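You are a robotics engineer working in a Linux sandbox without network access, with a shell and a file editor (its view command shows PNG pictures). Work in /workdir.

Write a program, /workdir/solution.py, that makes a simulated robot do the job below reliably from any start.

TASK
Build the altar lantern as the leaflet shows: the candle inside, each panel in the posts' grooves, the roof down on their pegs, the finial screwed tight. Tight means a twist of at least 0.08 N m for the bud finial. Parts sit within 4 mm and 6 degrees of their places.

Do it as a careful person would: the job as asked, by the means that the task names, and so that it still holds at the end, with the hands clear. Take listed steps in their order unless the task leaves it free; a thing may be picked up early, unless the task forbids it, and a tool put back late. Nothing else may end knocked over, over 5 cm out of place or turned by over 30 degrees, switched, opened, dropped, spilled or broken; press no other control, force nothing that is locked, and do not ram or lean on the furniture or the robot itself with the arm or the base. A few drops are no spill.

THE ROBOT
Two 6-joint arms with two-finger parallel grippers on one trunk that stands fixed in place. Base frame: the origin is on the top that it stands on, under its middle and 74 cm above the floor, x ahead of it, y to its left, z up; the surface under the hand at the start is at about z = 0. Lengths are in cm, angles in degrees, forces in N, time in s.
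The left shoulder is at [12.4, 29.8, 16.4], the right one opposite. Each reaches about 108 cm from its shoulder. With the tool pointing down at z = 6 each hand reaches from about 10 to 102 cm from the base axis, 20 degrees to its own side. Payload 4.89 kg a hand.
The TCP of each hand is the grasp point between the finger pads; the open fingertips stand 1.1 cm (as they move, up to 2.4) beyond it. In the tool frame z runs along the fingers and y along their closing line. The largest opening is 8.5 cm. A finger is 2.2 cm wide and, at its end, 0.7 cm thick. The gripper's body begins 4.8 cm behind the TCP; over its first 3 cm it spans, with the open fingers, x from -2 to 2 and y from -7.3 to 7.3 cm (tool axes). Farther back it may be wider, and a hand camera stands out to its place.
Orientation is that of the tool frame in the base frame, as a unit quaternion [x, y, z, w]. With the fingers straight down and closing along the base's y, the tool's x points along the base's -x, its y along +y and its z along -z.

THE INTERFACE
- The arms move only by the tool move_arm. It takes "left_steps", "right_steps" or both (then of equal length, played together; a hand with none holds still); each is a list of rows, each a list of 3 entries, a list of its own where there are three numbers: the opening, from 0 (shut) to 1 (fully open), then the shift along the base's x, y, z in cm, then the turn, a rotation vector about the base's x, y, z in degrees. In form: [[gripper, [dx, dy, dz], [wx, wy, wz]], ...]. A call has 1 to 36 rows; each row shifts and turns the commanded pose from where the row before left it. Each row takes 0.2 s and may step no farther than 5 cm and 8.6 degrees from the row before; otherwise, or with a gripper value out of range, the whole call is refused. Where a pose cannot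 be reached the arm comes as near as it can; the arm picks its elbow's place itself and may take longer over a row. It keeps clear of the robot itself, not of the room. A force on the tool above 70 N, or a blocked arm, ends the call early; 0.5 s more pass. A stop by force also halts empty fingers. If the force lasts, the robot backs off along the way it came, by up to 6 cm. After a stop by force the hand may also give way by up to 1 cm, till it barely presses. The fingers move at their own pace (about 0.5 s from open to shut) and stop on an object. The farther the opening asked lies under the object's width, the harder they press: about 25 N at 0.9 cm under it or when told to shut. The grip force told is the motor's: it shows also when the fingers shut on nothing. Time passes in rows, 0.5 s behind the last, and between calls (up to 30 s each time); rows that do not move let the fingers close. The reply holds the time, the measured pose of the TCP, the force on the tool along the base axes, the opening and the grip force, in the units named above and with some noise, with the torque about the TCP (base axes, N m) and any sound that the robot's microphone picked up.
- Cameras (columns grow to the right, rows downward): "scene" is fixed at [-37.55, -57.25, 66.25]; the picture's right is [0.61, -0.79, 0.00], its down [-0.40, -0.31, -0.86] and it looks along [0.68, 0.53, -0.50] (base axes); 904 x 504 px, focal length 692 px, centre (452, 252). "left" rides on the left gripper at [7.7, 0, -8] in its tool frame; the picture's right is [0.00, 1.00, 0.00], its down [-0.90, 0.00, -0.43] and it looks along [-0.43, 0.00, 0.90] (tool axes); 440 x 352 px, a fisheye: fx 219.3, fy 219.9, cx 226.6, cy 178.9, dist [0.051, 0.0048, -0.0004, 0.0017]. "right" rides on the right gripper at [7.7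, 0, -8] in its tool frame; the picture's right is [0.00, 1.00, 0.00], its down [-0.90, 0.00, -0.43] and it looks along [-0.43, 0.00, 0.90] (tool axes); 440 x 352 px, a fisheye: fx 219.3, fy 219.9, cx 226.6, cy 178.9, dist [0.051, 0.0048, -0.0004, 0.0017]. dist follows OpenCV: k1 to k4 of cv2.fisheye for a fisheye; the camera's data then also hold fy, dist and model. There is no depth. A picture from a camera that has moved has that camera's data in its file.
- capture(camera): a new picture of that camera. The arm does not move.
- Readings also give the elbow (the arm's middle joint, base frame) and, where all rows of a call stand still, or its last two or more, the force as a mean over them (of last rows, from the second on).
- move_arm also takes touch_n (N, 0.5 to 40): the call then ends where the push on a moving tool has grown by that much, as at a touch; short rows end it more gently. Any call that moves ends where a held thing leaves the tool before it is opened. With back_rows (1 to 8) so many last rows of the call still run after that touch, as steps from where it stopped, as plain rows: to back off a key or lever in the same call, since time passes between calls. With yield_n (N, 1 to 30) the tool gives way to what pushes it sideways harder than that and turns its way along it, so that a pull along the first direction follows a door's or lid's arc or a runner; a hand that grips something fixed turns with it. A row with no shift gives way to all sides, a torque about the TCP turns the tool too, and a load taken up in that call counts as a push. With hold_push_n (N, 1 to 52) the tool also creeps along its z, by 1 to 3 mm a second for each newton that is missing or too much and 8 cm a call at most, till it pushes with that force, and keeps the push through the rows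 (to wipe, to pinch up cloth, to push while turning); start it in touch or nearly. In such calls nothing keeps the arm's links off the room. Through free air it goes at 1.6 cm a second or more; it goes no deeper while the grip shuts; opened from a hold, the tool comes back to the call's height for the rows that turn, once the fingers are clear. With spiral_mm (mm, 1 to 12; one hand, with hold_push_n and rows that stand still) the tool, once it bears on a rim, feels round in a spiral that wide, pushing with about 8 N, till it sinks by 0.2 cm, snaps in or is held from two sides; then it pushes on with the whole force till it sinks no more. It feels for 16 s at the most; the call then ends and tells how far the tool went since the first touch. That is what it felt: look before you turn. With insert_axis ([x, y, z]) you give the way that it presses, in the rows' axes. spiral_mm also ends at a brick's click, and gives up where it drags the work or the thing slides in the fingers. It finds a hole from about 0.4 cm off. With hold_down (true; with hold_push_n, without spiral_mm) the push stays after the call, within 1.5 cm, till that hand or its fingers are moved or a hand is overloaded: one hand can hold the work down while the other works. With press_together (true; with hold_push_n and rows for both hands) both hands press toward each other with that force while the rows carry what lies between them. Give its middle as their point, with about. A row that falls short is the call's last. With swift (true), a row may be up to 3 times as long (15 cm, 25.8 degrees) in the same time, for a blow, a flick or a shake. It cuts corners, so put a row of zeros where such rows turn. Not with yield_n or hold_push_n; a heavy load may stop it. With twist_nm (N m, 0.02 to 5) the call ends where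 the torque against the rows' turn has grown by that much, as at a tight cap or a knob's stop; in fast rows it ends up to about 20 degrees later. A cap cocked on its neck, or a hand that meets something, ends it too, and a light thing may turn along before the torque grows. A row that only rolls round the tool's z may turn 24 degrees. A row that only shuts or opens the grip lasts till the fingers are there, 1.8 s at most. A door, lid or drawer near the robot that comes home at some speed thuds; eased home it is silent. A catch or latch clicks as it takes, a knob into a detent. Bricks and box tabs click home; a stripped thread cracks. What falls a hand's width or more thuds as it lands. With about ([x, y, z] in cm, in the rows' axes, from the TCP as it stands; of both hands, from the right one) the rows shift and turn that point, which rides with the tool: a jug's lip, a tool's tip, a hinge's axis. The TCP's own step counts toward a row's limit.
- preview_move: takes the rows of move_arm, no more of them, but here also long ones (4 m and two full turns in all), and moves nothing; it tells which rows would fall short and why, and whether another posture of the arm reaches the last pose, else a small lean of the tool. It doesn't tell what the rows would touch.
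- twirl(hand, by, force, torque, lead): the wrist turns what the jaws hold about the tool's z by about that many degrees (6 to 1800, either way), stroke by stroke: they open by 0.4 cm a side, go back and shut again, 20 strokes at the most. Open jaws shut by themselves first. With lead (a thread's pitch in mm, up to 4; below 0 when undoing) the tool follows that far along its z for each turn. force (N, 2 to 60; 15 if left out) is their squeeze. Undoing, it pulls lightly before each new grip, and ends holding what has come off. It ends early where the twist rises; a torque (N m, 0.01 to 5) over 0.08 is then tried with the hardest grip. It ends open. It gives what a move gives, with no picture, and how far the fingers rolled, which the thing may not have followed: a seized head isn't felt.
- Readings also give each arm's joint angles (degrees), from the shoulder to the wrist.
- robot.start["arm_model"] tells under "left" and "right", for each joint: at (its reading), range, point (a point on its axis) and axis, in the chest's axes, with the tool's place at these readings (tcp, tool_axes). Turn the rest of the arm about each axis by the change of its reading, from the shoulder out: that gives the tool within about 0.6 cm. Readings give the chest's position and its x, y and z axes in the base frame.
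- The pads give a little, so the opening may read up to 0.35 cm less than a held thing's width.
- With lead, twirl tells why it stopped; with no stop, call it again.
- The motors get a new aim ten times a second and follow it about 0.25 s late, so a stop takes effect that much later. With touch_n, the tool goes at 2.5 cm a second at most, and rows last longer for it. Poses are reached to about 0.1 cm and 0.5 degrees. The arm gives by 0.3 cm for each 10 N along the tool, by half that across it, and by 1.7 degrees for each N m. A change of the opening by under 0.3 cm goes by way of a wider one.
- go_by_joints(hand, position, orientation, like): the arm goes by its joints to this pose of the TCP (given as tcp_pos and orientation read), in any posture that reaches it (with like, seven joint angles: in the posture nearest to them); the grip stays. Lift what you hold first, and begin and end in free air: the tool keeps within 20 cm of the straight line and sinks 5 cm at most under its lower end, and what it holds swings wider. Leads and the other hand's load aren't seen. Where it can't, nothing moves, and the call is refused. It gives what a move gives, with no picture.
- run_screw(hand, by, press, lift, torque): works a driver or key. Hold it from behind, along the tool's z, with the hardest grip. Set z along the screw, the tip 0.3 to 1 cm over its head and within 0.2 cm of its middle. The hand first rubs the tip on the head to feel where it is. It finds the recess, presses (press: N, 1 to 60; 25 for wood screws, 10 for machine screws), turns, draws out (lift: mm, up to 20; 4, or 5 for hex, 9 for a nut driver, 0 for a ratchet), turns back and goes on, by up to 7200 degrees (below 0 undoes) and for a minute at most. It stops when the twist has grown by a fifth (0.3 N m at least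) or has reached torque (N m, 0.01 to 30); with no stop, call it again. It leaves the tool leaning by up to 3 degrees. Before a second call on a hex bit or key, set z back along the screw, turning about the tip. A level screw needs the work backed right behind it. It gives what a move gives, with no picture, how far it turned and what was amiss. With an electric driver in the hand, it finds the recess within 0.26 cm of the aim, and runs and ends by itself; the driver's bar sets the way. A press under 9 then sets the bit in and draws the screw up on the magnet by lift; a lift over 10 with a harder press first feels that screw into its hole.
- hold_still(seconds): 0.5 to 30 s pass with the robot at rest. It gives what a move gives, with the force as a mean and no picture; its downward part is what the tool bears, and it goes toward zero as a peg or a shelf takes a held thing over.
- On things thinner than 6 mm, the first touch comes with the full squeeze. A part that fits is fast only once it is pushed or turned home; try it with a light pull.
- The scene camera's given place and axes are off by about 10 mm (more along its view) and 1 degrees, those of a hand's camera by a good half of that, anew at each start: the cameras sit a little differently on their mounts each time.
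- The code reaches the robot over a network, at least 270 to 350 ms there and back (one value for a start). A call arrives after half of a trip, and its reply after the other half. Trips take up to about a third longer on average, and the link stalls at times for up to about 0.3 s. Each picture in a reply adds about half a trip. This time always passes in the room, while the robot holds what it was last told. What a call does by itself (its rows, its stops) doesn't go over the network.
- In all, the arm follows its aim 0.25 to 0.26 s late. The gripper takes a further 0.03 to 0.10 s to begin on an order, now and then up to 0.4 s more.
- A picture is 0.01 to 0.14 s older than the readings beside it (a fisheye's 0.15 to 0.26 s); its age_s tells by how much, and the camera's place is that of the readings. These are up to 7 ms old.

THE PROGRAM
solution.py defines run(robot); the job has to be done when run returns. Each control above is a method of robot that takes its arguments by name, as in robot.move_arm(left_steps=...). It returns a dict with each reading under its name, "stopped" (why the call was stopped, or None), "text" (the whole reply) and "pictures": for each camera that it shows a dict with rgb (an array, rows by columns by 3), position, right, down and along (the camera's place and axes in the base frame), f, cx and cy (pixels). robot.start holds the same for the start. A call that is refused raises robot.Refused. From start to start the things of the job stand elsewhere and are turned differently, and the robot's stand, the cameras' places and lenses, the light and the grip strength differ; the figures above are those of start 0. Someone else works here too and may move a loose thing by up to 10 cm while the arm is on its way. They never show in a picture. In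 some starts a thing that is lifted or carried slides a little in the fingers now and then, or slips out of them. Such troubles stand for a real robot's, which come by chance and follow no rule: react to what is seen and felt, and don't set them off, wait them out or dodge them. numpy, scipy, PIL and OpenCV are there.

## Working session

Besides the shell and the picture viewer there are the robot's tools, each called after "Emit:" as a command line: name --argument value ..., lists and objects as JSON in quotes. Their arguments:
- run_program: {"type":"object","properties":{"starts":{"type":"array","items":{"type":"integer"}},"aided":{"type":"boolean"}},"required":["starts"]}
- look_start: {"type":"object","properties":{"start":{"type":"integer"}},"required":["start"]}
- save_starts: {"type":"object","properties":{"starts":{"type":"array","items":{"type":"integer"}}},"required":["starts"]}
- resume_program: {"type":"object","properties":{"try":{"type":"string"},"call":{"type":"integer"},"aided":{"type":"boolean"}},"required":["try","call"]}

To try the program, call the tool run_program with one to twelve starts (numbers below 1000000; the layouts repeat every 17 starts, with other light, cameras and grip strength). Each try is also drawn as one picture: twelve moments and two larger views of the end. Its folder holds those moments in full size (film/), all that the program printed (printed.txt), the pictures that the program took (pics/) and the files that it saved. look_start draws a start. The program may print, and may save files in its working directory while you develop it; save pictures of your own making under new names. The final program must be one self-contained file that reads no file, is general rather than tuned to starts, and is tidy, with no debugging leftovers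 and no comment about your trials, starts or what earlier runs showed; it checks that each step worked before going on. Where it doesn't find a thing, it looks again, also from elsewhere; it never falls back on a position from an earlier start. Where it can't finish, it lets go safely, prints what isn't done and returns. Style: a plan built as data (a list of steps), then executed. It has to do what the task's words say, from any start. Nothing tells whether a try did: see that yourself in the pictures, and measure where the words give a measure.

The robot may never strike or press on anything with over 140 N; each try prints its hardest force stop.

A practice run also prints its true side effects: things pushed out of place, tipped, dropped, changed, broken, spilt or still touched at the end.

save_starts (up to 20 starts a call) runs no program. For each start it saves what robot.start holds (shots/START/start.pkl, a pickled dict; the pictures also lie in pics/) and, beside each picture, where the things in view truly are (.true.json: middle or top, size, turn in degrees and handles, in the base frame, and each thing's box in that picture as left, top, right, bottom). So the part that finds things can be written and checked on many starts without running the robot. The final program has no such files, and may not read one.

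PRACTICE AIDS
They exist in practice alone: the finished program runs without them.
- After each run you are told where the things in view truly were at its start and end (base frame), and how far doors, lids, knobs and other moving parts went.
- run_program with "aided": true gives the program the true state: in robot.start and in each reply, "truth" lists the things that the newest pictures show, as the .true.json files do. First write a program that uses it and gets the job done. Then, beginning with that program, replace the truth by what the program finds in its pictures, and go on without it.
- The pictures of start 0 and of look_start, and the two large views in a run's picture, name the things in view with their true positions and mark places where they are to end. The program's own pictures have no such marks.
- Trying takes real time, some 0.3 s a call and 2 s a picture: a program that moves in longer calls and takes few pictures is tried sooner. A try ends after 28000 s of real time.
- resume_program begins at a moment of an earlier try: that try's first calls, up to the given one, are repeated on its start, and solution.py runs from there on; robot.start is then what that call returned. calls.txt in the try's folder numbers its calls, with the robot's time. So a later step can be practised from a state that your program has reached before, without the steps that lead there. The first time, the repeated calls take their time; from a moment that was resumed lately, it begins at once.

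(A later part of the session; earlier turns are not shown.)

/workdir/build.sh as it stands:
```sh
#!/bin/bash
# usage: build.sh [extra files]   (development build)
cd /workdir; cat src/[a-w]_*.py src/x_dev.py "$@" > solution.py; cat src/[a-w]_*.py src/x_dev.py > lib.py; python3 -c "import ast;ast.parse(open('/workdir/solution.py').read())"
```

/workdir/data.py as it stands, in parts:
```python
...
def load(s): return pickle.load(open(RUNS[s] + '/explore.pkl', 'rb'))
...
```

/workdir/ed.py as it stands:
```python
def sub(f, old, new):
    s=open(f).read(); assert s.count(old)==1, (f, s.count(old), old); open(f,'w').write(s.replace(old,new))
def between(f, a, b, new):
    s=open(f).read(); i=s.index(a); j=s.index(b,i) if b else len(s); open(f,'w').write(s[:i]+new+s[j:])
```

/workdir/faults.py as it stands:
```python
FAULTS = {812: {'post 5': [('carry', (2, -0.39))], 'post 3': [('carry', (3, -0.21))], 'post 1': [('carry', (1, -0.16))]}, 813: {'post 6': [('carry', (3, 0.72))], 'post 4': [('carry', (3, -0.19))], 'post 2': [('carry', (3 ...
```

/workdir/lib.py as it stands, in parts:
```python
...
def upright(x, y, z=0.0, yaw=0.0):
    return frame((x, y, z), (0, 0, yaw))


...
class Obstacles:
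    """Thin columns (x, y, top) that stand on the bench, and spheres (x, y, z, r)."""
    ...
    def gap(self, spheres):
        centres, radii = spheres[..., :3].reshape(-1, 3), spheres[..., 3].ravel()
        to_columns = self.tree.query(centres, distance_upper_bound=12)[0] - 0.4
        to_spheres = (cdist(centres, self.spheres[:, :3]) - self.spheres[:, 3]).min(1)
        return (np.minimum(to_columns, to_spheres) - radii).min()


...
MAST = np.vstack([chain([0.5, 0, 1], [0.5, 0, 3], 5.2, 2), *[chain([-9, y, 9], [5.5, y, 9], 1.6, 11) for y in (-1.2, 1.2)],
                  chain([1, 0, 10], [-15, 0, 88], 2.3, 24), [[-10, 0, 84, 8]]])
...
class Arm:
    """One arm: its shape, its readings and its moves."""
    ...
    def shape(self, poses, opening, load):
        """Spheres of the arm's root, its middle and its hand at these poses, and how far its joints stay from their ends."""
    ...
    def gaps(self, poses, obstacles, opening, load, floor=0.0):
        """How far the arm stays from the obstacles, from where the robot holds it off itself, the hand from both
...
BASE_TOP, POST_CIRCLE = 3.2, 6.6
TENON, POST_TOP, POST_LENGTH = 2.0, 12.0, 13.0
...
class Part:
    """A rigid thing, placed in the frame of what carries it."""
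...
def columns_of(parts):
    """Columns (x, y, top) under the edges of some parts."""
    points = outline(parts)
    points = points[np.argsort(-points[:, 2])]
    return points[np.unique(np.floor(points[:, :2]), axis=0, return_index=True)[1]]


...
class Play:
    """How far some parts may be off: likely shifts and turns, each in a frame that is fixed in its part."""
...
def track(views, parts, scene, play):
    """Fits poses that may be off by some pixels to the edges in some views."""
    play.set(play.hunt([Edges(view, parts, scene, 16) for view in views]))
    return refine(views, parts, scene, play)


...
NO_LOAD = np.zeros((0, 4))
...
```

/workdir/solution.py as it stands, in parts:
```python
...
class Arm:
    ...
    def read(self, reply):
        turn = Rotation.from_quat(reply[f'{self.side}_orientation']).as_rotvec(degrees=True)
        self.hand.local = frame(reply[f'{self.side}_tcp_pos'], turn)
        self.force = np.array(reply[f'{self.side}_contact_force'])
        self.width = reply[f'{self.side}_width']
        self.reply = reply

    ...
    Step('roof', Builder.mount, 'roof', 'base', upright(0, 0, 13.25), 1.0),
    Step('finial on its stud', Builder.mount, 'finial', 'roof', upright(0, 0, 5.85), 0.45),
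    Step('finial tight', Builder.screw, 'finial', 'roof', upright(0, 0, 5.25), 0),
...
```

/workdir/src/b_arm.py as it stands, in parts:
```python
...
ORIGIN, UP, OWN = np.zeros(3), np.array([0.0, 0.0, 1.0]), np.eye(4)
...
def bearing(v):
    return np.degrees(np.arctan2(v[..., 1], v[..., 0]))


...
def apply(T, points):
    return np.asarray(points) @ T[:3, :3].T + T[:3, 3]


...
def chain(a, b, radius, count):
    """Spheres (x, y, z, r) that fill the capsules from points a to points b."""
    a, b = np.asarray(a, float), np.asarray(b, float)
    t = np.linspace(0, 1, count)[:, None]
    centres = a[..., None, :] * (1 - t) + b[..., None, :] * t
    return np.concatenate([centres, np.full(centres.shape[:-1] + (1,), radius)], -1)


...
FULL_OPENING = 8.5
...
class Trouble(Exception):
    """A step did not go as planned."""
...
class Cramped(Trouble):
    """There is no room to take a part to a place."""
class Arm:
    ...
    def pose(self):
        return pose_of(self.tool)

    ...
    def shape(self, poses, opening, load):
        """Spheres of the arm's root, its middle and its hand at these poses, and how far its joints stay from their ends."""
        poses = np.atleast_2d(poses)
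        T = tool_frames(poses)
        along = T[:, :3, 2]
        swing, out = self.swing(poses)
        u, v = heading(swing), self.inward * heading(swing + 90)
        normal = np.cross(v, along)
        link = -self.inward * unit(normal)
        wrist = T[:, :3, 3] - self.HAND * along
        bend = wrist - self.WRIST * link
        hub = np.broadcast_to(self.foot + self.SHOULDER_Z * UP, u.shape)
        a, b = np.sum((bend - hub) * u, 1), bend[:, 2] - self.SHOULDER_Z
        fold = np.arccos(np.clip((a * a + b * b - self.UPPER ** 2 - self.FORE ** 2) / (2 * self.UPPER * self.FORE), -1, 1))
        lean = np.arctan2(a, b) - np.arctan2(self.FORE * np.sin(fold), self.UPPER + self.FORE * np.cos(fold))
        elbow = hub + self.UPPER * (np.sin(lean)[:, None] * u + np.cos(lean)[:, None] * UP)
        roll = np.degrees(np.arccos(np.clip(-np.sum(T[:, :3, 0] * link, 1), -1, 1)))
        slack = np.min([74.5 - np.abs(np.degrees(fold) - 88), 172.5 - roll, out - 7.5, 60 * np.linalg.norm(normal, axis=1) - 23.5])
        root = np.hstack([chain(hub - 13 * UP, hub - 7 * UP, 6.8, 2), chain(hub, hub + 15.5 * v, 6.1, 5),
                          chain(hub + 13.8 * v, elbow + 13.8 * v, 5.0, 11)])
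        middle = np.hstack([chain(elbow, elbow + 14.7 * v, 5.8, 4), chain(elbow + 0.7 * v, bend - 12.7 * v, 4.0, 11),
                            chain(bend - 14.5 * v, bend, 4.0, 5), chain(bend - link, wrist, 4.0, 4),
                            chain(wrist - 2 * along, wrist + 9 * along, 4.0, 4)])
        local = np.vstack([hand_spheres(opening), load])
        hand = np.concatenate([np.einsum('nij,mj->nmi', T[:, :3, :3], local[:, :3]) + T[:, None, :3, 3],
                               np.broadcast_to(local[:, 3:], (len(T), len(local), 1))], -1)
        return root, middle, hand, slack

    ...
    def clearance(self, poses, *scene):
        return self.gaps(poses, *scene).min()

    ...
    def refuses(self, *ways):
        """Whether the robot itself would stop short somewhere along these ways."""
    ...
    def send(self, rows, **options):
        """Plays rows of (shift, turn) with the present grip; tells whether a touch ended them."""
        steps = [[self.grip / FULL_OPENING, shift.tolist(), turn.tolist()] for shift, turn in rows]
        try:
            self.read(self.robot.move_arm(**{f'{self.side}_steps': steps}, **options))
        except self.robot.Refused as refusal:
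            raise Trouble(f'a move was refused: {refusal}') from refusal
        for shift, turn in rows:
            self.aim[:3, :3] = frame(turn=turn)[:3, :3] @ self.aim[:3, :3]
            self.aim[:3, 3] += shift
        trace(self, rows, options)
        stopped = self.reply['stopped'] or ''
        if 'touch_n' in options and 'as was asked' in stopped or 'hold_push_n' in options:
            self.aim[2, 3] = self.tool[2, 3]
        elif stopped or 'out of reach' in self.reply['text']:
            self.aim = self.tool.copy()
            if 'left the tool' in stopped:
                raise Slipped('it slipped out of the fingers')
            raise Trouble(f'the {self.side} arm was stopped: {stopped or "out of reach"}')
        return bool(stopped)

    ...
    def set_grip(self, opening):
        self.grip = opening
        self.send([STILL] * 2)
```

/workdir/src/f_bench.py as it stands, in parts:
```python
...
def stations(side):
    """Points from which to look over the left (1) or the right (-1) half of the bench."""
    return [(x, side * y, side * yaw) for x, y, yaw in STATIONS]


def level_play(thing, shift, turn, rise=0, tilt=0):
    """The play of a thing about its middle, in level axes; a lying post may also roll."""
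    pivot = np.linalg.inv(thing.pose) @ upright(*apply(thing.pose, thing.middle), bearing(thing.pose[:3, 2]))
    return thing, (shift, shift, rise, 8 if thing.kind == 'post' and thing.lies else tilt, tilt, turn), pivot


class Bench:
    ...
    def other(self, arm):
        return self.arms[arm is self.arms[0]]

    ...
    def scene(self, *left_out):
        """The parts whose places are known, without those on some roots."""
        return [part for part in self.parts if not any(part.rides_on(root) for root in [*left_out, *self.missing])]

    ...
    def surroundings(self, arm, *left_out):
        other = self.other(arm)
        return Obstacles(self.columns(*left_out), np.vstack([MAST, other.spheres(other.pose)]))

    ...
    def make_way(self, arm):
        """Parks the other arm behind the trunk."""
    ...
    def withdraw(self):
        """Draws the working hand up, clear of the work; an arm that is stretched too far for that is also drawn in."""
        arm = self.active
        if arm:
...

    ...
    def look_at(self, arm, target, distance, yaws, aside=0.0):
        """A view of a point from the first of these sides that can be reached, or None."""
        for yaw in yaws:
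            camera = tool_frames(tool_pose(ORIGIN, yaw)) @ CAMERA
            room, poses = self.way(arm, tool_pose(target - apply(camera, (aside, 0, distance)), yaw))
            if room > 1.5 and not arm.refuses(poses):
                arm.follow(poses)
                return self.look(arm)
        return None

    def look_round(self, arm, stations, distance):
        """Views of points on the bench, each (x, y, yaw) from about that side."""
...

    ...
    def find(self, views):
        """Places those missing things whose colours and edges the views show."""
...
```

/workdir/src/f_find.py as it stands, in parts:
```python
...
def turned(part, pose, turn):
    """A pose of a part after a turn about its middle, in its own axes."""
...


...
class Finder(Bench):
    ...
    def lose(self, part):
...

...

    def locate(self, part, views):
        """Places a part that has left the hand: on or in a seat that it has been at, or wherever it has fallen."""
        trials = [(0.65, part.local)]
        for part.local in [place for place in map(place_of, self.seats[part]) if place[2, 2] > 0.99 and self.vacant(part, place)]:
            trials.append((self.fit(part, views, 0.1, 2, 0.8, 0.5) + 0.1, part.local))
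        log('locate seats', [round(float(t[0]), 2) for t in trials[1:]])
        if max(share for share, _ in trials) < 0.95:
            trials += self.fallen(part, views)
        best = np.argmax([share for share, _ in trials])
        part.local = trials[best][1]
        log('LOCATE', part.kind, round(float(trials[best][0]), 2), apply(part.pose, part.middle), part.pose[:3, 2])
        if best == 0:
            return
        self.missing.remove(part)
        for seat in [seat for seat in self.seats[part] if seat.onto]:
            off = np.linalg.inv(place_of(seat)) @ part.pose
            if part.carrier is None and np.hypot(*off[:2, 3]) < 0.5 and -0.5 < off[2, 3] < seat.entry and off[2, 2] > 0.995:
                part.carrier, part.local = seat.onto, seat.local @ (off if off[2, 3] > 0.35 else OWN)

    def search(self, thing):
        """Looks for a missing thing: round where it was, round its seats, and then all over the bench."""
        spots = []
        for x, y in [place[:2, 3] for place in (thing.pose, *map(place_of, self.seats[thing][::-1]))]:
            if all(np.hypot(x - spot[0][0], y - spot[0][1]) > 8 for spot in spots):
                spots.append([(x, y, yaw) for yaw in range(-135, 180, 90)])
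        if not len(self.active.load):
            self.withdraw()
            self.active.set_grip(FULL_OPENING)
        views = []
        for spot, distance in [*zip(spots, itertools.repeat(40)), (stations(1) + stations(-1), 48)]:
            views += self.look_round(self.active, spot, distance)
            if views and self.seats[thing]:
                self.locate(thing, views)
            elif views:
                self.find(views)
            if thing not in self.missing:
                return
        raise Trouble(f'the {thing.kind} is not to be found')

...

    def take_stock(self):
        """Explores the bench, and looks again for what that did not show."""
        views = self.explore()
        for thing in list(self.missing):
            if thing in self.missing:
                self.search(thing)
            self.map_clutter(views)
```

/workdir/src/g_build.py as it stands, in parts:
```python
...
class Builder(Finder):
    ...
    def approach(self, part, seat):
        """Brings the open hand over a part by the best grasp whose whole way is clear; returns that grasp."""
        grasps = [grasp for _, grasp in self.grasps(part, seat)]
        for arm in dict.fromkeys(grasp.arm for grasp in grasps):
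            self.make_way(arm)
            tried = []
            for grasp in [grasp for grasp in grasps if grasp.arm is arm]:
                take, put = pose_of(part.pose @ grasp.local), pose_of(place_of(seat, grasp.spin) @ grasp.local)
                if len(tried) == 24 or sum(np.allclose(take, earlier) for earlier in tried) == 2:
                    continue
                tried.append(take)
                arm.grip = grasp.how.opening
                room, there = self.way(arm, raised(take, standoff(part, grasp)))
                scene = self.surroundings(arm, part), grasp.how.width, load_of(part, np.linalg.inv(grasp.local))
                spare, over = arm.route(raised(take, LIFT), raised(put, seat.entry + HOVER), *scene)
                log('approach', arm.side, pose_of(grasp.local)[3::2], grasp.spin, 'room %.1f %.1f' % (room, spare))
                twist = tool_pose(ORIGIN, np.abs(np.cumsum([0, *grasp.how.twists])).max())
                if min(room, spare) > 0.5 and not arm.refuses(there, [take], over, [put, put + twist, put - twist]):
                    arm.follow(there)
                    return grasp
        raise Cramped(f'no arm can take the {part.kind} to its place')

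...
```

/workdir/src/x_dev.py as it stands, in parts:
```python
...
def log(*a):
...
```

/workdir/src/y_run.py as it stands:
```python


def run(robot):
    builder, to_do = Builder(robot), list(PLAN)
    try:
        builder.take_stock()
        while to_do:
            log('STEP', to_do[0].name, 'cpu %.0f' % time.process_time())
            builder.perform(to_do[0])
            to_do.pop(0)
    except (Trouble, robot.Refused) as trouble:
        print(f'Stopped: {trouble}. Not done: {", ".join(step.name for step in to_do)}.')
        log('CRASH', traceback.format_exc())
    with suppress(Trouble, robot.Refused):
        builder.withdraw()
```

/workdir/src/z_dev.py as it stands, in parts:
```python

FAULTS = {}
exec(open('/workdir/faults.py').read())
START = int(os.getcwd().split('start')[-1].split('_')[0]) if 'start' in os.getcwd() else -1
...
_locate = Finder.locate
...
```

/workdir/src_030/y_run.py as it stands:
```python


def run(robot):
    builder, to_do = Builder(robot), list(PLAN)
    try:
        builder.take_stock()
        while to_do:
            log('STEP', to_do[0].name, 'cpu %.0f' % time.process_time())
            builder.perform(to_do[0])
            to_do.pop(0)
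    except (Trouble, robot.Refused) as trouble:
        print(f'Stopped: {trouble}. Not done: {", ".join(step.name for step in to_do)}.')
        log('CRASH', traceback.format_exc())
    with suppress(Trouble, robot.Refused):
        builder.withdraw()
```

```bash
cd /workdir && n=$(grep -n 'forearm on something' runs/037_start813/log.txt | head -1 | cut -d: -f1); sed -n "$((n-22)),$((n+8))p" runs/037_start813/log.txt | cut -c1-300; echo; echo ======; awk '/STEP post 6/{f=1} f' runs/037_start814/log.txt | grep -vE 'touch_n|hold_push|preview|PUSHED|ENTRY|look #|locate trial|^held|^sight|PROBE' | cut -c1-220 | head -90
```

```text
   [1181] r 22r  pose=[26.74 20.69 13.02 94.29 -0.03 45.26] miss=[-2.31  0.43 -0.76] F=[ 0.9 -1.3  0.8] w=2.01 g=23.6  
   look #104
held post [0.35 0.17 0.44] foot [0. 0. 0.] turn [0. 0. 0.]
sight post rack 0.87 177 [-0.06 -0.    0.    0.    0.   -0.12]
PROBE post [0. 0. 0.]
   [1183] r 3r {'touch_n': 6} pose=[26.97 20.55 12.41 94.29 -0.03 45.26] miss=[ 0.46 -0.56  0.2 ] F=[-0.6 -0.5 -0.2] w=2.01 g=23.5  
   [1184] r 3r {'touch_n': 6} pose=[26.95 20.64 11.8  94.29 -0.03 45.26] miss=[ 0.67 -0.25  1.17] F=[0.1 0.4 0.2] w=2.01 g=23.3  
   [1186] r 3r {'touch_n': 6} pose=[26.96 20.64 11.04 94.29 -0.03 45.26] miss=[ 1.02 -0.12  1.12] F=[1.1 0.3 0.1] w=2.01 g=23.3  
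   [1187] r 3r {'touch_n': 6} pose=[26.9  20.57 10.27 94.29 -0.03 45.26] miss=[ 0.75 -0.69  0.93] F=[ 0.2  0.3 -0.4] w=2.01 g=22.8  
   [1188] r 2r {'touch_n': 6} pose=[26.9  20.57 10.29 94.29 -0.03 45.26] miss=[ 0.6  -1.12  0.98] F=[-0.3  0.5 -1. ] w=2.01 g=23.2  
   [1189] r 2r {'touch_n': 6} pose=[26.9  20.57 10.29 94.29 -0.03 45.26] miss=[ 0.45 -1.55  0.99] F=[ 0.1 -1.1  0. ] w=2.01 g=23.8  
   [1191] r 2r {'touch_n': 6} pose=[26.9  20.67 10.26 94.29 -0.03 45.26] miss=[ 0.3  -0.98  0.7 ] F=[ 0.1  0.1 -0.3] w=2.01 g=23.3  
   [1193] r 11r {'touch_n': 4} pose=[26.9  20.58  9.47 94.29 -0.03 45.26] miss=[ 0.3  -1.88  4.94] F=[-0.5 -0.3  1.1] w=2.01 g=23.3 stopped in row 10 (right hand): the force on the tool changed by as much as was asked; the commanded pose now lies on the row's line, as far along as  
ENTRY True foot mm [-0.42  0.22 14.81]
   [1195] r 5r {'hold_push_n': 7, 'insert_axis': [0, 0, -1]} pose=[26.91 20.56  9.45 94.4  -0.   45.58] miss=[ 0.4  -2.08 -0.2 ] F=[-0.4 -1.4  6.9] w=2.01 g=23.6  
PUSHED 0 foot mm [-0.21  0.21 14.7 ]
   [1197] r 5r {'hold_push_n': 7, 'insert_axis': [0, 0, -1]} pose=[26.98 20.6   9.47 96.73 -0.1  45.6 ] miss=[ 0.41 -1.73  0.2 ] F=[1.2 0.1 6.3] w=2.01 g=22.7  
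PUSHED 2.5 foot mm [ 0.16 -0.01 14.91]
   [1199] r 5r {'hold_push_n': 7, 'insert_axis': [0, 0, -1]} pose=[26.84 20.6   9.45 92.27 -0.25 45.4 ] miss=[ 0.39 -1.58 -0.2 ] F=[ 0.5 -0.7  6.2] w=2.01 g=22.8  
PUSHED -5 foot mm [-0.01 -0.03 14.65]
   [1201] r 5r {'hold_push_n': 7, 'insert_axis': [0, 0, -1]} pose=[27.04 20.64  9.46 99.26 -0.35 45.35] miss=[ 0.34 -1.22  0.1 ] F=[ 0.  -1.6  7.8] w=2.01 g=23.0  
PUSHED 7.5 foot mm [ 0.18 -0.29 14.74]
   [1203] r 5r {'hold_push_n': 7, 'insert_axis': [0, 0, -1]} pose=[27.41 20.5  11.   89.46 -0.65 45.77] miss=[ 6.74 -2.26 15.4 ] F=[0.3 0.2 0.8] w=2.01 g=23.2 stopped in row 5 (right hand): the arm was blocked (forearm on something outside); the commanded pose is now the measured one ['the right for
PUSHED -10 foot mm [-1.07 -6.97 30.26]
   [1205] r 5r {'hold_push_n': 7, 'insert_axis': [0, 0, -1]} pose=[ 27.8   20.47   9.66 101.86  -0.7   45.84] miss=[  7.12  -2.34 -13.4 ] F=[-0.6 -0.1 -0.6] w=2.01 g=23.0  ['hardest press of base, trunk or arm so far: 73 N', 'stops so far: 1']
PUSHED 12.5 foot mm [-1.46 -7.4  16.88]
   [1208] r 5r {'hold_push_n': 7, 'insert_axis': [0, 0, -1]} pose=[28.17 20.25 11.19 87.05 -1.11 46.63] miss=[15.03 -3.9  15.3 ] F=[ 0.3 -0.4 -1. ] w=1.95 g=22.8 stopped in row 4 (right hand): the arm was blocked (forearm on something outside); the commanded pose is now the measured one ['the right 
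PUSHED -15 foot mm [ -3.22 -15.76  32.42]
   [1209] r 3r  pose=[28.19 20.23 11.89 87.05 -1.11 46.63] miss=[15.23 -4.1  -0.06] F=[0.5 0.4 0.2] w=1.95 g=23.5  ['hardest press of base, trunk or arm so far: 73 N', 'stops so far: 2']
travel right [26.92 20.66 13.1  94.37  0.   45.  ] room 2.5
   [1212] r 9r  pose=[28.37 20.38 13.25 94.4  -1.27 46.4 ] miss=[14.47 -2.78  1.54] F=[ 0.8  0.6 -0.3] w=1.95 g=23.0  ['hardest press of base, trunk or arm so far: 73 N', 'stops so far: 2']

======
STEP post 6 cpu 277
grasps [('l', array([0., 0.]), 0, -2.8), ('l', array([10.,  0.]), 0, -2.1), ('l', array([-10.,   0.]), 0, -1.6)] 11
approach left [0. 0.] 0 room 2.5 2.5
   [1437] l 25r  pose=[14.97 14.98 17.75 23.65  0.11  0.02] miss=[ 0.19  1.19 -0.38] F=[-1.   1.6  0.2] w=3.44 g=0.0  
shown post 0.96 [ 0.03 -0.   -0.07 -0.06  0.09  0.69]
shown post 0.76 [-0.02 -0.01 -0.05  0.02 -0.06  0.08]
   [1451] l 2r  pose=[14.96 14.89 12.02 23.65  0.11  0.02] miss=[-0.11  0.44 -0.37] F=[ 0.3 -0.5 -0.2] w=2.01 g=32.7  
   [1453] l 7r  pose=[14.93 14.92 15.05 23.65  0.11  0.02] miss=[-0.41  0.74 -0.07] F=[ 0.3  0.4 -0.8] w=2.01 g=32.5  
INJECT post 6 ('carry', (2, 0.71))
   dropped at [14.57 15.62 27.78 23.54 -0.14  0.09] None
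   [1457] l 2r  pose=[14.57 15.6  27.83 23.54  0.   -0.  ] miss=[ 0.  -0.2  0.5] F=[-0.2  0.4 -0.2] w=1.06 g=0.1  
   [1459] l 2r  pose=[14.57 15.6  27.83 23.54  0.   -0.  ] miss=[ 0.  -0.2  0.5] F=[-1.1  0.4 -0.8] w=3.43 g=0.1  
   [1461] l 7r  pose=[14.55 15.6  33.61 23.54  0.   -0.  ] miss=[-0.2  -0.2   0.42] F=[-0.9  0.   0.7] w=3.43 g=0.0  
TROUBLE it slipped out of the fingers
travel left [14.55 15.6  45.   23.54  0.   -0.  ] room 2.5
   [1463] l 5r  pose=[14.64 15.64 44.92 23.54  0.   -0.  ] miss=[ 0.9  0.4 -0.8] F=[-1.3  0.   0.6] w=3.43 g=0.1  
   [1464] l 2r  pose=[14.63 15.64 44.91 23.54  0.   -0.  ] miss=[ 0.53  0.28 -0.66] F=[ 0.1  0.3 -0.5] w=8.52 g=0.1  
   [1470] l 24r  pose=[  21.43   22.37   28.23 -135.08    0.18   -0.42] miss=[ 0.79 -0.01  1.27] F=[ 0.  -0.3  0. ] w=8.52 g=0.0  
   [1475] l 15r  pose=[  7.97  22.37  28.15 -44.92   0.11  -0.04] miss=[ 0.83 -0.01  0.47] F=[0.8 0.1 0.2] w=8.52 g=0.1  
   [1480] l 17r  pose=[ 7.98  8.98 28.14 45.13  0.   -0.  ] miss=[0.93 0.73 0.37] F=[-0.6  0.3  0.6] w=8.52 g=0.1  
   [1489] l 36r  pose=[ 23.85  13.31  28.12 165.07   0.24   0.08] miss=[0.35 1.36 0.17] F=[-0.5 -0.1  0.4] w=8.52 g=0.1  
   [1490] l 2r  pose=[ 23.85  13.31  28.15 165.07   0.34  -0.04] miss=[0.35 1.36 0.47] F=[ 0.1  0.  -0.1] w=8.52 g=0.1  
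locate seats [0.28, 0.28, 0.4]
LOCATE post 0.95 [24.83 19.9   1.  ] [ 0.85 -0.52 -0.  ]
   TRUE [24.8, 19.9, 1.0] tilt 90 off 0.03 found carrier None
   [1527] l 24r  pose=[ 24.08  20.49  10.22 -31.58   0.22  -0.06] miss=[0.31 1.19 1.68] F=[-0.3 -0.7  0. ] w=8.52 g=0.0  
   [1532] l 18r  pose=[24.34 19.1  10.12 58.67  0.01 -0.26] miss=[-0.1  -0.19  0.68] F=[ 0.9  0.5 -0.5] w=8.52 g=0.0  
   [1537] l 17r  pose=[ 25.67  19.48  10.17 148.68  -0.11   0.03] miss=[0.68 0.6  1.18] F=[-0.6 -0.2 -0.4] w=8.52 g=0.0  
   [1546] l 36r  pose=[  25.39   20.56   14.05 -106.83    0.32   -0.05] miss=[ 0.69 -0.47 -0.02] F=[ 0.1  0.6 -0.2] w=8.52 g=0.0  
   [1548] l 6r  pose=[  25.32   20.68   10.08 -121.33    0.1     0.06] miss=[0.19 0.09 0.28] F=[ 0.1  0.8 -0.5] w=8.52 g=0.0  
ROLL 4 314 296 481 457 358 499 507 511 286 279 184 578 578 575 202 156 314 332 x axis up 0.9994207409116054 -0.4705805796072905 turn [   0.     -0.01   -0.03   -0.02   -0.04 -120.02]
grasps [] 0
grasps [] 0
grasps [('r', array([-61.93,  60.  ]), 0, 0.4), ('r', array([-61.93,  60.  ]), 180, 1.4), ('r', array([-61.93,  60.  ]), 0, 1.5)] 6
grasps [('r', array([-61.93,  75.  ]), 0, 1.3), ('r', array([-61.93,  90.  ]), 0, 1.5), ('r', array([-61.93,  75.  ]), 0, 1.6)] 14
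grasps [] 0
grasps [] 0
grasps [('l', array([118.07, -60.  ]), 180, -1.6), ('l', array([118.07, -60.  ]), 180, -1.1), ('r', array([118.07, -60.  ]), 0, 1.2)] 16
grasps [('l', array([-61.93,  60.  ]), 0, 0.3), ('r', array([ 118.07, -105.  ]), 0, 2.6), ('r', array([ 118.07, -105.  ]), 0, 2.7)] 7
grasps [('r', array([-61.93,  60.  ]), 0, 0.4), ('r', array([-61.93,  60.  ]), 0, 0.6), ('r', array([118.07, -60.  ]), 0, 1.0)] 12
grasps [('r', array([-61.93,  75.  ]), 0, 1.4), ('r', array([-61.93,  90.  ]), 0, 1.6), ('r', array([-61.93,  75.  ]), 0, 1.7)] 11
grasps [('r', array([-61.93,  60.  ]), 0, 0.1), ('r', array([-61.93,  45.  ]), 0, 0.1), ('r', array([118.07, -60.  ]), 0, 0.2)] 30
grasps [('r', array([-61.93,  75.  ]), 0, 1.3), ('r', array([-61.93,  90.  ]), 0, 1.5), ('r', array([-61.93,  75.  ]), 0, 1.6)] 9
grasps [('l', array([118.07, -45.  ]), 180, 1.1)] 1
grasps [('r', array([-61.93,  75.  ]), 0, 1.3), ('r', array([-61.93,  90.  ]), 0, 1.5), ('r', array([-61.93,  75.  ]), 0, 1.6)] 14
grasps [('r', array([-61.93,  75.  ]), 0, 2.2)] 1
grasps [('r', array([-61.93,  75.  ]), 0, 1.3), ('r', array([-61.93,  90.  ]), 0, 1.5), ('r', array([-61.93,  75.  ]), 0, 1.6)] 15
grasps [] 0
grasps [('r', array([118.07, -60.  ]), 0, 1.3), ('r', array([-61.93,  60.  ]), 0, 2.2), ('r', array([118.07, -75.  ]), 0, 2.4)] 4
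grasps [('r', array([-61.93,  75.  ]), 0, 1.6), ('r', array([-61.93,  90.  ]), 0, 1.8), ('r', array([-61.93,  75.  ]), 0, 1.9)] 13
grasps [('r', array([118.07, -60.  ]), 180, 0.1), ('r', array([118.07, -60.  ]), 0, 0.1), ('r', array([118.07, -60.  ]), 0, 0.4)] 12
grasps [('r', array([-61.93,  75.  ]), 0, 1.8), ('r', array([-61.93,  90.  ]), 0, 2.0), ('r', array([-61.93,  75.  ]), 0, 2.1)] 14
grasps [('r', array([-61.93,  60.  ]), 0, 0.1), ('r', array([-61.93,  60.  ]), 0, 0.4), ('r', array([118.07, -60.  ]), 0, 1.2)] 7
grasps [('l', array([-61.93,  60.  ]), 0, 0.1), ('r', array([-61.93,  75.  ]), 0, 1.4), ('r', array([-61.93,  90.  ]), 0, 1.6)] 11
grasps [('l', array([118.07, -60.  ]), 180, -0.1), ('l', array([118.07, -60.  ]), 180, -0.1), ('r', array([-61.93,  60.  ]), 0, 0.1)] 23
grasps [('l', array([-61.93,  75.  ]), 0, 1.1), ('r', array([-61.93,  75.  ]), 0, 1.3), ('l', array([-61.93,  75.  ]), 0, 1.3)] 17
grasps [('r', array([-61.93,  60.  ]), 0, 0.1), ('r', array([118.07, -60.  ]), 0, 0.3), ('r', array([-61.93,  60.  ]), 0, 0.4)] 20
grasps [('r', array([-61.93,  75.  ]), 0, 1.3), ('r', array([-61.93,  90.  ]), 0, 1.5), ('r', array([-61.93,  75.  ]), 0, 1.6)] 15
grasps [] 0
grasps [('r', array([-61.93,  60.  ]), 0, 0.7), ('r', array([118.07, -60.  ]), 180, 0.9), ('r', array([118.07, -60.  ]), 0, 1.1)] 10
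grasps [('l', array([-61.93,  90.  ]), 0, 0.8), ('r', array([-61.93,  75.  ]), 0, 1.5), ('l', array([-61.93,  90.  ]), 0, 1.7)] 17
grasps [('r', array([118.07, -60.  ]), 180, 0.1), ('r', array([118.07, -60.  ]), 0, 0.1), ('r', array([118.07, -60.  ]), 0, 0.4)] 24
grasps [('l', array([-61.93,  90.  ]), 0, 1.7), ('r', array([-61.93,  75.  ]), 0, 1.7), ('r', array([-61.93,  90.  ]), 0, 1.9)] 16
grasps [('l', array([118.07, -60.  ]), 180, -1.3), ('l', array([118.07, -60.  ]), 180, -0.8), ('r', array([118.07, -60.  ]), 0, -0.0)] 29
grasps [('l', array([-61.93,  75.  ]), 0, 0.1), ('l', array([-61.93,  60.  ]), 0, 0.2), ('r', array([-61.93,  75.  ]), 0, 1.5)] 10
grasps [('l', array([-61.93,  60.  ]), 0, 0.3), ('r', array([ 118.07, -105.  ]), 0, 2.6), ('r', array([ 118.07, -105.  ]), 0, 2.7)] 7
grasps [('l', array([-61.93,  60.  ]), 0, 0.3), ('r', array([ 118.07, -105.  ]), 0, 2.6), ('r', array([ 118.07, -105.  ]), 0, 2.7)] 7
approach left [-61.93  60.  ] 0 room 2.5 2.5
   [1584] l 20r  pose=[ 22.21  21.48   6.63 -31.41   0.23 -30.04] miss=[-0.41 -0.03 -0.72] F=[ 0.  -0.1 -0.4] w=4.02 g=0.0  
   [1599] l 2r  pose=[ 22.19  21.48   2.68 -31.42   2.07 -30.07] miss=[ 0.02 -0.63 -0.27] F=[-0.1 -0.4  0.7] w=1.99 g=30.6  
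   [1602] l 7r  pose=[ 22.23  21.37   5.77 -31.42   2.07 -30.07] miss=[ 0.42 -1.73  0.63] F=[-0.3 -0.8 -0.1] w=1.99 g=30.5  
travel left [ 47.57 -46.55   6.44 148.54   0.05 -30.31] room 2.5
   [1610] l 33r  pose=[ 47.63 -46.68   6.37 148.71   0.19 -30.26] miss=[ 0.55 -1.26 -0.69] F=[-0.3 -1.1 -0.8] w=1.99 g=30.2  
HOME True foot mm [-0.63 -0.63 -1.79]
   [1625] l 2r  pose=[ 47.67 -46.52   2.69 148.71   0.19 -30.26] miss=[ 1.18 -0.08  0.  ] F=[ 0.  -0.3 -0.3] w=3.94 g=0.0  
   [1627] l 6r  pose=[ 47.63 -46.51   6.7  148.71   0.19 -30.26] miss=[0.78 0.02 0.1 ] F=[0.  0.1 0.1] w=3.94 g=0.0  
grasps [('l', array([118.07, -60.  ]), 180, -1.6), ('l', array([118.07, -60.  ]), 180, -1.1), ('r', array([118.07, -60.  ]), 0, 1.2)] 16
grasps [('l', array([118.07, -60.  ]), 180, -1.6), ('l', array([118.07, -60.  ]), 180, -1.1), ('r', array([118.07, -60.  ]), 0, 1.2)] 16
approach left [118.07 -60.  ] 180 room -100.0 2.5
approach left [118.07 -60.  ] 180 room -100.0 2.5
travel left [  7.69  11.9   52.   -60.4    0.     0.  ] room 2.5
   [1636] l 26r  pose=[  7.78  11.77  52.2  -60.51  -0.1    0.06] miss=[ 0.92 -1.35  2.  ] F=[-0.3 -0.8 -0.1] w=3.94 g=0.0  
   [1639] l 12r  pose=[ -15.73   21.18   51.86 -110.11    0.16   -0.03] miss=[ 0.96 -0.31 -1.4 ] F=[ 1.   0.7 -0.1] w=3.94 g=0.1  
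approach right [118.07 -60.  ] 0 room -2.7 -2.8
approach right [118.07 -60.  ] 180 room -2.7 -2.8
approach right [118.07 -60.  ] 0 room -2.7 -2.8
approach right [118.07 -60.  ] 0 room -2.7 -2.8
approach right [118.07 -60.  ] 180 room -2.7 -2.8
approach right [-61.93  60.  ] 180 room -2.8 -2.8
approach right [-61.93  60.  ] 180 room -2.7 -2.8
```

```bash
cd /workdir && grep -h 'forearm on something' runs/037_start813/log.txt | cut -c150-900 | head -3; echo; grep -h "hold_push_n" runs/0[23]*/log.txt | sed -E 's/.* g=[0-9.]+ ?//' | sed -E 's/[0-9]+(\.[0-9]+)?/N/g' | cut -c1-200 | sort | uniq -c | sort -rn | head -12; echo; grep -l 'arm was blocked' runs/*/log.txt; n=$(grep -n 'forearm on something' runs/037_start813/log.txt | head -1 | cut -d: -f1); sed -n "$((n-70)),$((n-22))p" runs/037_start813/log.txt | grep -E 'approach|preview|travel|grasps' | cut -c1-250
```

```text
01 g=23.2 stopped in row 5 (right hand): the arm was blocked (forearm on something outside); the commanded pose is now the measured one ['the right forearm leant on something, up to 75 N', 'hardest press of base, trunk or arm so far: 73 N', 'stops so far: 1']
=1.95 g=22.8 stopped in row 4 (right hand): the arm was blocked (forearm on something outside); the commanded pose is now the measured one ['the right forearm leant on something, up to 75 N', 'hardest press of base, trunk or arm so far: 73 N', 'stops so far: 2']
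=1.95 g=23.3 stopped in row 5 (right hand): the arm was blocked (forearm on something outside); the commanded pose is now the measured one ['the right forearm leant on something, up to 80 N', 'hardest press of base, trunk or arm so far: 79 N', 'stops so far: 3']

   1316  
     46  ['hardest press of base, trunk or arm so far: N N']
     34  ['hardest press of base, trunk or arm so far: N N', 'stops so far: N']
     21  ["left hand out of reach, approached as far as the arm can: row N (row N: the arm would meet the robot's body; short by N cm and N degrees)"]
     10 stopped in row N (right hand): the arm was blocked (forearm on something outside); the commanded pose is now the measured one ['the right forearm leant on something, up to N N', 'hardest press of base
      6  ['the right forearm leant on something, up to N N', 'hardest press of base, trunk or arm so far: N N', 'stops so far: N']
      4  ["left hand out of reach, approached as far as the arm can: row N (row N: the arm would meet the robot's body; short by N cm and N degrees)", 'hardest press of base, trunk or arm so far: N N']

runs/036_start817/log.txt
runs/037_start813/log.txt
   preview every row is in reach
   preview every row is in reach
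   preview every row is in reach
   preview every row is in reach
grasps [('r', array([115.66,  45.  ]), 0, -0.4), ('r', array([115.66,  30.  ]), 0, -0.2), ('r', array([115.66,  45.  ]), 0, -0.2)] 6
grasps [('r', array([115.66,  45.  ]), 0, -0.4), ('r', array([115.66,  30.  ]), 0, -0.2), ('r', array([115.66,  45.  ]), 0, -0.2)] 6
approach right [115.66  45.  ] 0 room 2.5 2.5
   preview every row is in reach
travel right [26.97 20.65 13.1  94.49  0.   45.  ] room 2.5
```

View /workdir/runs/037_start813/film.png

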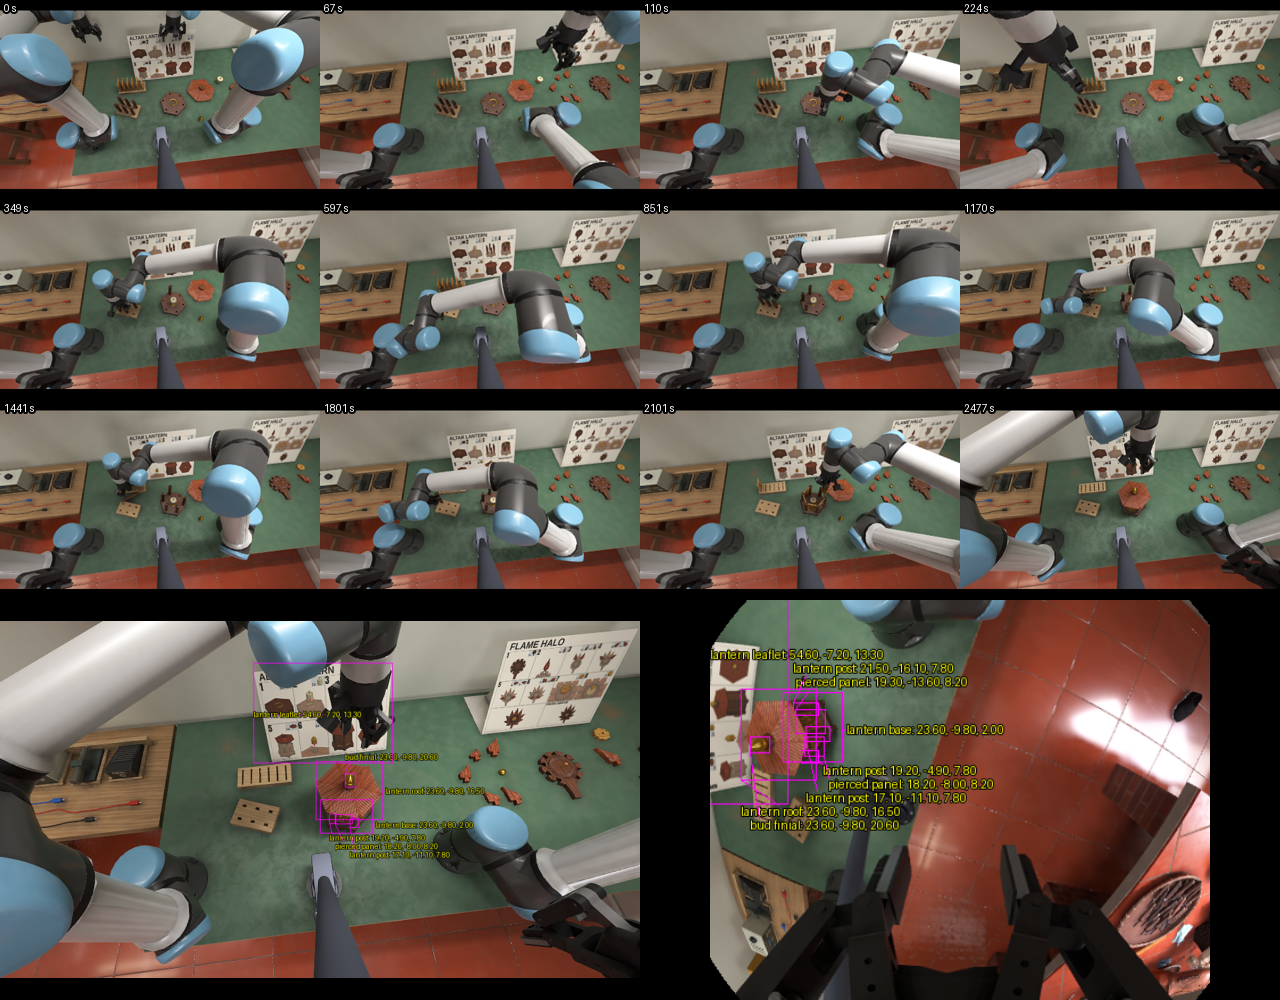

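```bash
cd /workdir && ./build.sh src/y_run.py src/z_dev.py && sed -n 1,30p mock.py && cat > t36.py <<'EOF'
from lib import *
import pickle, glob
st=pickle.load(open(sorted(glob.glob('shots/*/start.pkl'))[0],'rb'))
class R: start=st
arm=Arm(R,'right')
base=Part('base',upright(23.6,-9.9,0,11)); posts=[Part('post',upright(0,0,0,60*n)@upright(POST_CIRCLE,0,BASE_TOP-TENON),base) for n in range(6)]
ob=Obstacles(columns_of([base]+posts),MAST)
for yaw in (101.9,99,94.3,92.3,89.5,87,85):
    p=np.array([27,20.6,9.45,yaw,0,45.4]); root,mid,hand,slack=arm.shape(p,2,NO_LOAD)
    g=[ob.gap(mid[0,i:i+1]) for i in range(mid.shape[1])]; i=int(np.argmin(g))
    print(yaw, arm.gaps(p,ob,2,NO_LOAD), i, mid[0,i], 'lowest', (mid[0,:,2]-mid[0,:,3]).min())
print(arm.foot)
EOF
python3 t36.py
```

```text
# planning only: exact arms, places and clutter from a saved look of a dev run
import lib, pickle, sys, time, os, glob
from lib import *
from rv import load
L = []
lib.log = lambda *a: L.append(' '.join(map(str, a))); lib.trace = lambda *a: None
class Mock:
    Refused = KeyError
    def __init__(s, O):
        r = {}
        for k, p in (('left', O[7]['tool']), ('right', O[3]['tool'])):
            r.update({k + '_tcp_pos': p[:3, 3], k + '_orientation': Rotation.from_matrix(p[:3, :3]).as_quat(), k + '_contact_force': [0, 0, 0], k + '_width': 8.5})
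        s.start = dict(r, arm_model={'left': {'point': [[6, 42, 0]]}, 'right': {'point': [[6, -42, 0]]}}, stopped=None, text=''); s.now = dict(s.start); s.rows = 0
    def move_arm(s, **kw):
        k = 'left' if 'left_steps' in kw else 'right'
        p = np.array(s.now[k + '_tcp_pos'], float); R = Rotation.from_quat(s.now[k + '_orientation'])
        for g, d, w in kw[k + '_steps']: p += d; R = Rotation.from_rotvec(w, degrees=True) * R; s.rows += 1
        s.now = dict(s.now, **{k + '_tcp_pos': p, k + '_orientation': R.as_quat(), k + '_width': g * 8.5}); return s.now
    def preview_move(s, **kw): return s.now
def setup(o, O):
    b = Builder(Mock(O))
    for p, (k, l, c) in zip(b.parts, o['parts']):
        p.local = l.copy(); p.carrier = None if c is None else b.arms[o['side'] == 'left'].hand if c == 'hand' else b.parts[c]
    b.missing = []; b.clutter = o['clutter']
    R, Lf = b.arms; top = apply(b.things['base'].pose, 26 * UP)
    for a in b.arms: b.make_way(a); b.look = lambda a: 1; b.look_at(a, top - 23 * UP, 32, a.swing(tool_pose(top, 0))[0] + np.array([150, 170, 130, 110, 90, 0]))
    return b
def lost_state(run, n=4):
    """The builder as it was at the first looks for a lost part, and those views."""
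    from rv import Shot
101.9 [ 2.54 18.56  7.41 25.21] 20 [24.04 -3.2  20.92  4.  ] lowest 16.122726405526468
99 [ 2.4  18.38  7.41 26.29] 20 [23.4  -3.27 20.58  4.  ] lowest 16.122726405526468
94.3 [ 2.26 18.14  7.41 28.09] 18 [25.6  -5.1  20.67  4.  ] lowest 16.092186051905777
92.3 [ 2.05 18.05  7.41 28.86] 16 [30.62 -9.82 20.5   4.  ] lowest 15.909990344379892
89.5 [ 1.64 17.94  7.41 29.92] 20 [21.24 -3.25 19.68  4.  ] lowest 15.678534743084626
87 [ 1.32 17.87  7.41 30.84] 20 [20.67 -3.18 19.49  4.  ] lowest 15.494199110700762
85 [ 1.12 17.81  7.41 31.55] 20 [20.21 -3.11 19.36  4.  ] lowest 15.361217517200195
[  6. -42.   0.]
```

```bash
cd /workdir && python3 - <<'EOF'
from ed import *
# a blocked arm ends a push too
sub('src/b_arm.py', """        if 'touch_n' in options and 'as was asked' in stopped or 'hold_push_n' in options:""",
 """        if 'touch_n' in options and 'as was asked' in stopped or 'hold_push_n' in options and not stopped:""")
# the rim of the leaning wrist housing
sub('src/b_arm.py', """        bend = wrist - self.WRIST * link
""", """        bend = wrist - self.WRIST * link
        cap = bend - link - 2.5 * link[:, 2:].clip(0) * UP  # the rim of this housing hangs lower where it leans
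""")
sub('src/b_arm.py', "chain(bend - link, wrist, 4.0, 4)", "chain(cap, wrist, 4.0, 4)")
sub('src/g_build.py', """                if min(room, spare) > 0.5 and not arm.refuses(there, [take], over, [put, put + twist, put - twist]):""",
"""                twisted = [put, put + twist, put - twist]
                if min(room, spare) > 0.5 and arm.gaps(twisted, *scene)[0] > 0 and not arm.refuses(there, [take], over, twisted):""")
# looks from a tight pose
sub('src/f_bench.py', """        for yaw in yaws:
            camera""", """        needed = np.clip(arm.clearance(arm.pose, self.surroundings(arm), arm.width, arm.load) - 0.3, 0.5, 1.5)
        for yaw in yaws:
            camera""")
sub('src/f_bench.py', "if room > 1.5 and not arm.refuses(poses):", "if room > needed and not arm.refuses(poses):")
between('src/f_find.py', '    def search(self, thing):', '    def take_stock(self):', '''    def peer(self, stations, distance):
        """Views from the working hand or, if it is empty and gets none, from the other."""
        views = self.look_round(self.active, stations, distance)
        if views or len(self.active.load):
            return views
        self.make_way(self.other(self.active))
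        return self.look_round(self.active, stations, distance)

    def search(self, thing):
        """Looks for a missing thing: round where it was, round its seats, and then all over the bench."""
        spots = []
        for x, y in [place[:2, 3] for place in (thing.pose, *map(place_of, self.seats[thing][::-1]))]:
            if all(np.hypot(x - spot[0][0], y - spot[0][1]) > 8 for spot in spots):
                spots.append([(x, y, yaw) for yaw in range(-135, 180, 90)])
        if not len(self.active.load):
            self.withdraw()
            self.active.set_grip(FULL_OPENING)
        views = []
        for spot, distance, least in [*[(spot, 40, 0.75) for spot in spots], (stations(1) + stations(-1), 48, 0.65)]:
            views += self.peer(spot, distance)
            if views and self.seats[thing]:
                self.locate(thing, views, least)
            elif views:
                self.find(views)
            if thing not in self.missing:
                return
        raise Trouble(f'the {thing.kind} is not to be found')

    def find_roll(self, post):
        """Looks at a lying post from near by and from all sides, since its grooves tell how its tenon is turned."""
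        x, y, _ = apply(post.pose, post.middle)
        views = self.peer([(x, y, bearing(post.pose[:3, 2]) + side) for side in (0, 90, 180, 270)], 20)
        trials = [(0, post.local)]
        for post.local in [turned(post, post.pose, spin * UP) for spin in range(0, 360, 20) if views]:
            share, amount = track(views, [post], self.scene(), Play(level_play(post, 0.25, 1.5)))
            trials.append(((share - 0.5) * amount, post.local))
        evidence, post.local = max(trials, key=lambda trial: trial[0])
        log('ROLL', len(views), ' '.join('%d' % (2 * t[0]) for t in trials[1:]), 'x axis up', trials[0][1][2, 0], post.local[2, 0])
        if not evidence:
            self.lose(post)
            raise Cramped('the post is not where it was seen')

''')
sub('src/f_find.py', "    def locate(self, part, views):", "    def locate(self, part, views, least):")
sub('src/f_find.py', "trials = [(0.65, part.local)]", "trials = [(least, part.local)]")
sub('src/z_dev.py', """def locate(self, part, views):
    _locate(self, part, views);""", """def locate(self, part, views, least):
    _locate(self, part, views, least);""")
EOF
sed -n '/def peer/,/def take_stock/p' src/f_find.py | tail -8; grep -h '^LOCATE' runs/03[1-7]*/log.txt | awk '{print $2, $3}' | sort | awk '{a[$1]=a[$1]" "$2} END{for(k in a) print k, a[k]}'
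```

```text
            trials.append(((share - 0.5) * amount, post.local))
        evidence, post.local = max(trials, key=lambda trial: trial[0])
        log('ROLL', len(views), ' '.join('%d' % (2 * t[0]) for t in trials[1:]), 'x axis up', trials[0][1][2, 0], post.local[2, 0])
        if not evidence:
            self.lose(post)
            raise Cramped('the post is not where it was seen')

    def take_stock(self):
finial  1.1 1.1 1.1
panel  0.54 0.77 0.81 0.81 0.84 0.85 0.85 0.86 0.86 0.87 0.87 0.88 0.88 0.88 0.88 0.89 0.9 0.9 0.9 0.9 0.92 0.92 0.93 0.93 0.93 0.94 0.94 0.95 0.95 0.95 0.95 0.96 0.96 0.97 0.97 0.98 0.98 0.98 0.99 0.99 0.99 0.99 0.99 0.99 1.0 1.01 1.01 1.01 1.01 1.01 1.01 1.01 1.01 1.02 1.02 1.02 1.02 1.03 1.03 1.03 1.04 1.04 1.04 1.04 1.04 1.04 1.05 1.05 1.05 1.06 1.06
candle  1.08
roof  1.08 1.09
post  0.65 0.65 0.68 0.69 0.74 0.74 0.77 0.82 0.82 0.82 0.82 0.83 0.85 0.87 0.87 0.88 0.88 0.88 0.9 0.91 0.91 0.92 0.92 0.94 0.94 0.95 0.95 0.95 0.95 0.96 0.96 0.96 0.97 0.97 0.97 0.97 0.98 0.99 1.0 1.0 1.0 1.0 1.0 1.01 1.02 1.02 1.03 1.03 1.04 1.04 1.05 1.06 1.07 1.08
```

```bash
cd /workdir && python3 - <<'EOF'
from ed import *
sub('src/f_find.py', "raise Cramped('the post is not where it was seen')", "raise Trouble('the post is not where it was seen')")
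import random
random.seed(7)
exec(open('/workdir/faults.py').read())
F={812:{'post 5':[('carry',(2,-0.39))], 'panel 2':[('carry',(2,0.5))], 'roof':[('drop',0.5)]},
   813:{'post 6':[('carry',(3,0.72))], 'panel 5':[('carry',(3,-0.4))], 'finial on its stud':[('drop',0.4)]},
   814:{'post 6':[('carry',(2,0.71))], 'panel 1':[('carry',(1,0.6))], 'candle':[('drop',0.5)]},
   815:{'post 2':[('carry',(1,0.36))], 'panel 3':[('drop',0.5)], 'roof':[('fall',3)]}}
open('/workdir/faults.py','w').write('FAULTS = '+repr(F)+'\n')
EOF
./build.sh src/y_run.py src/z_dev.py; python3 -m pyflakes solution.py 2>/dev/null | head
```

```text
(no output)
```

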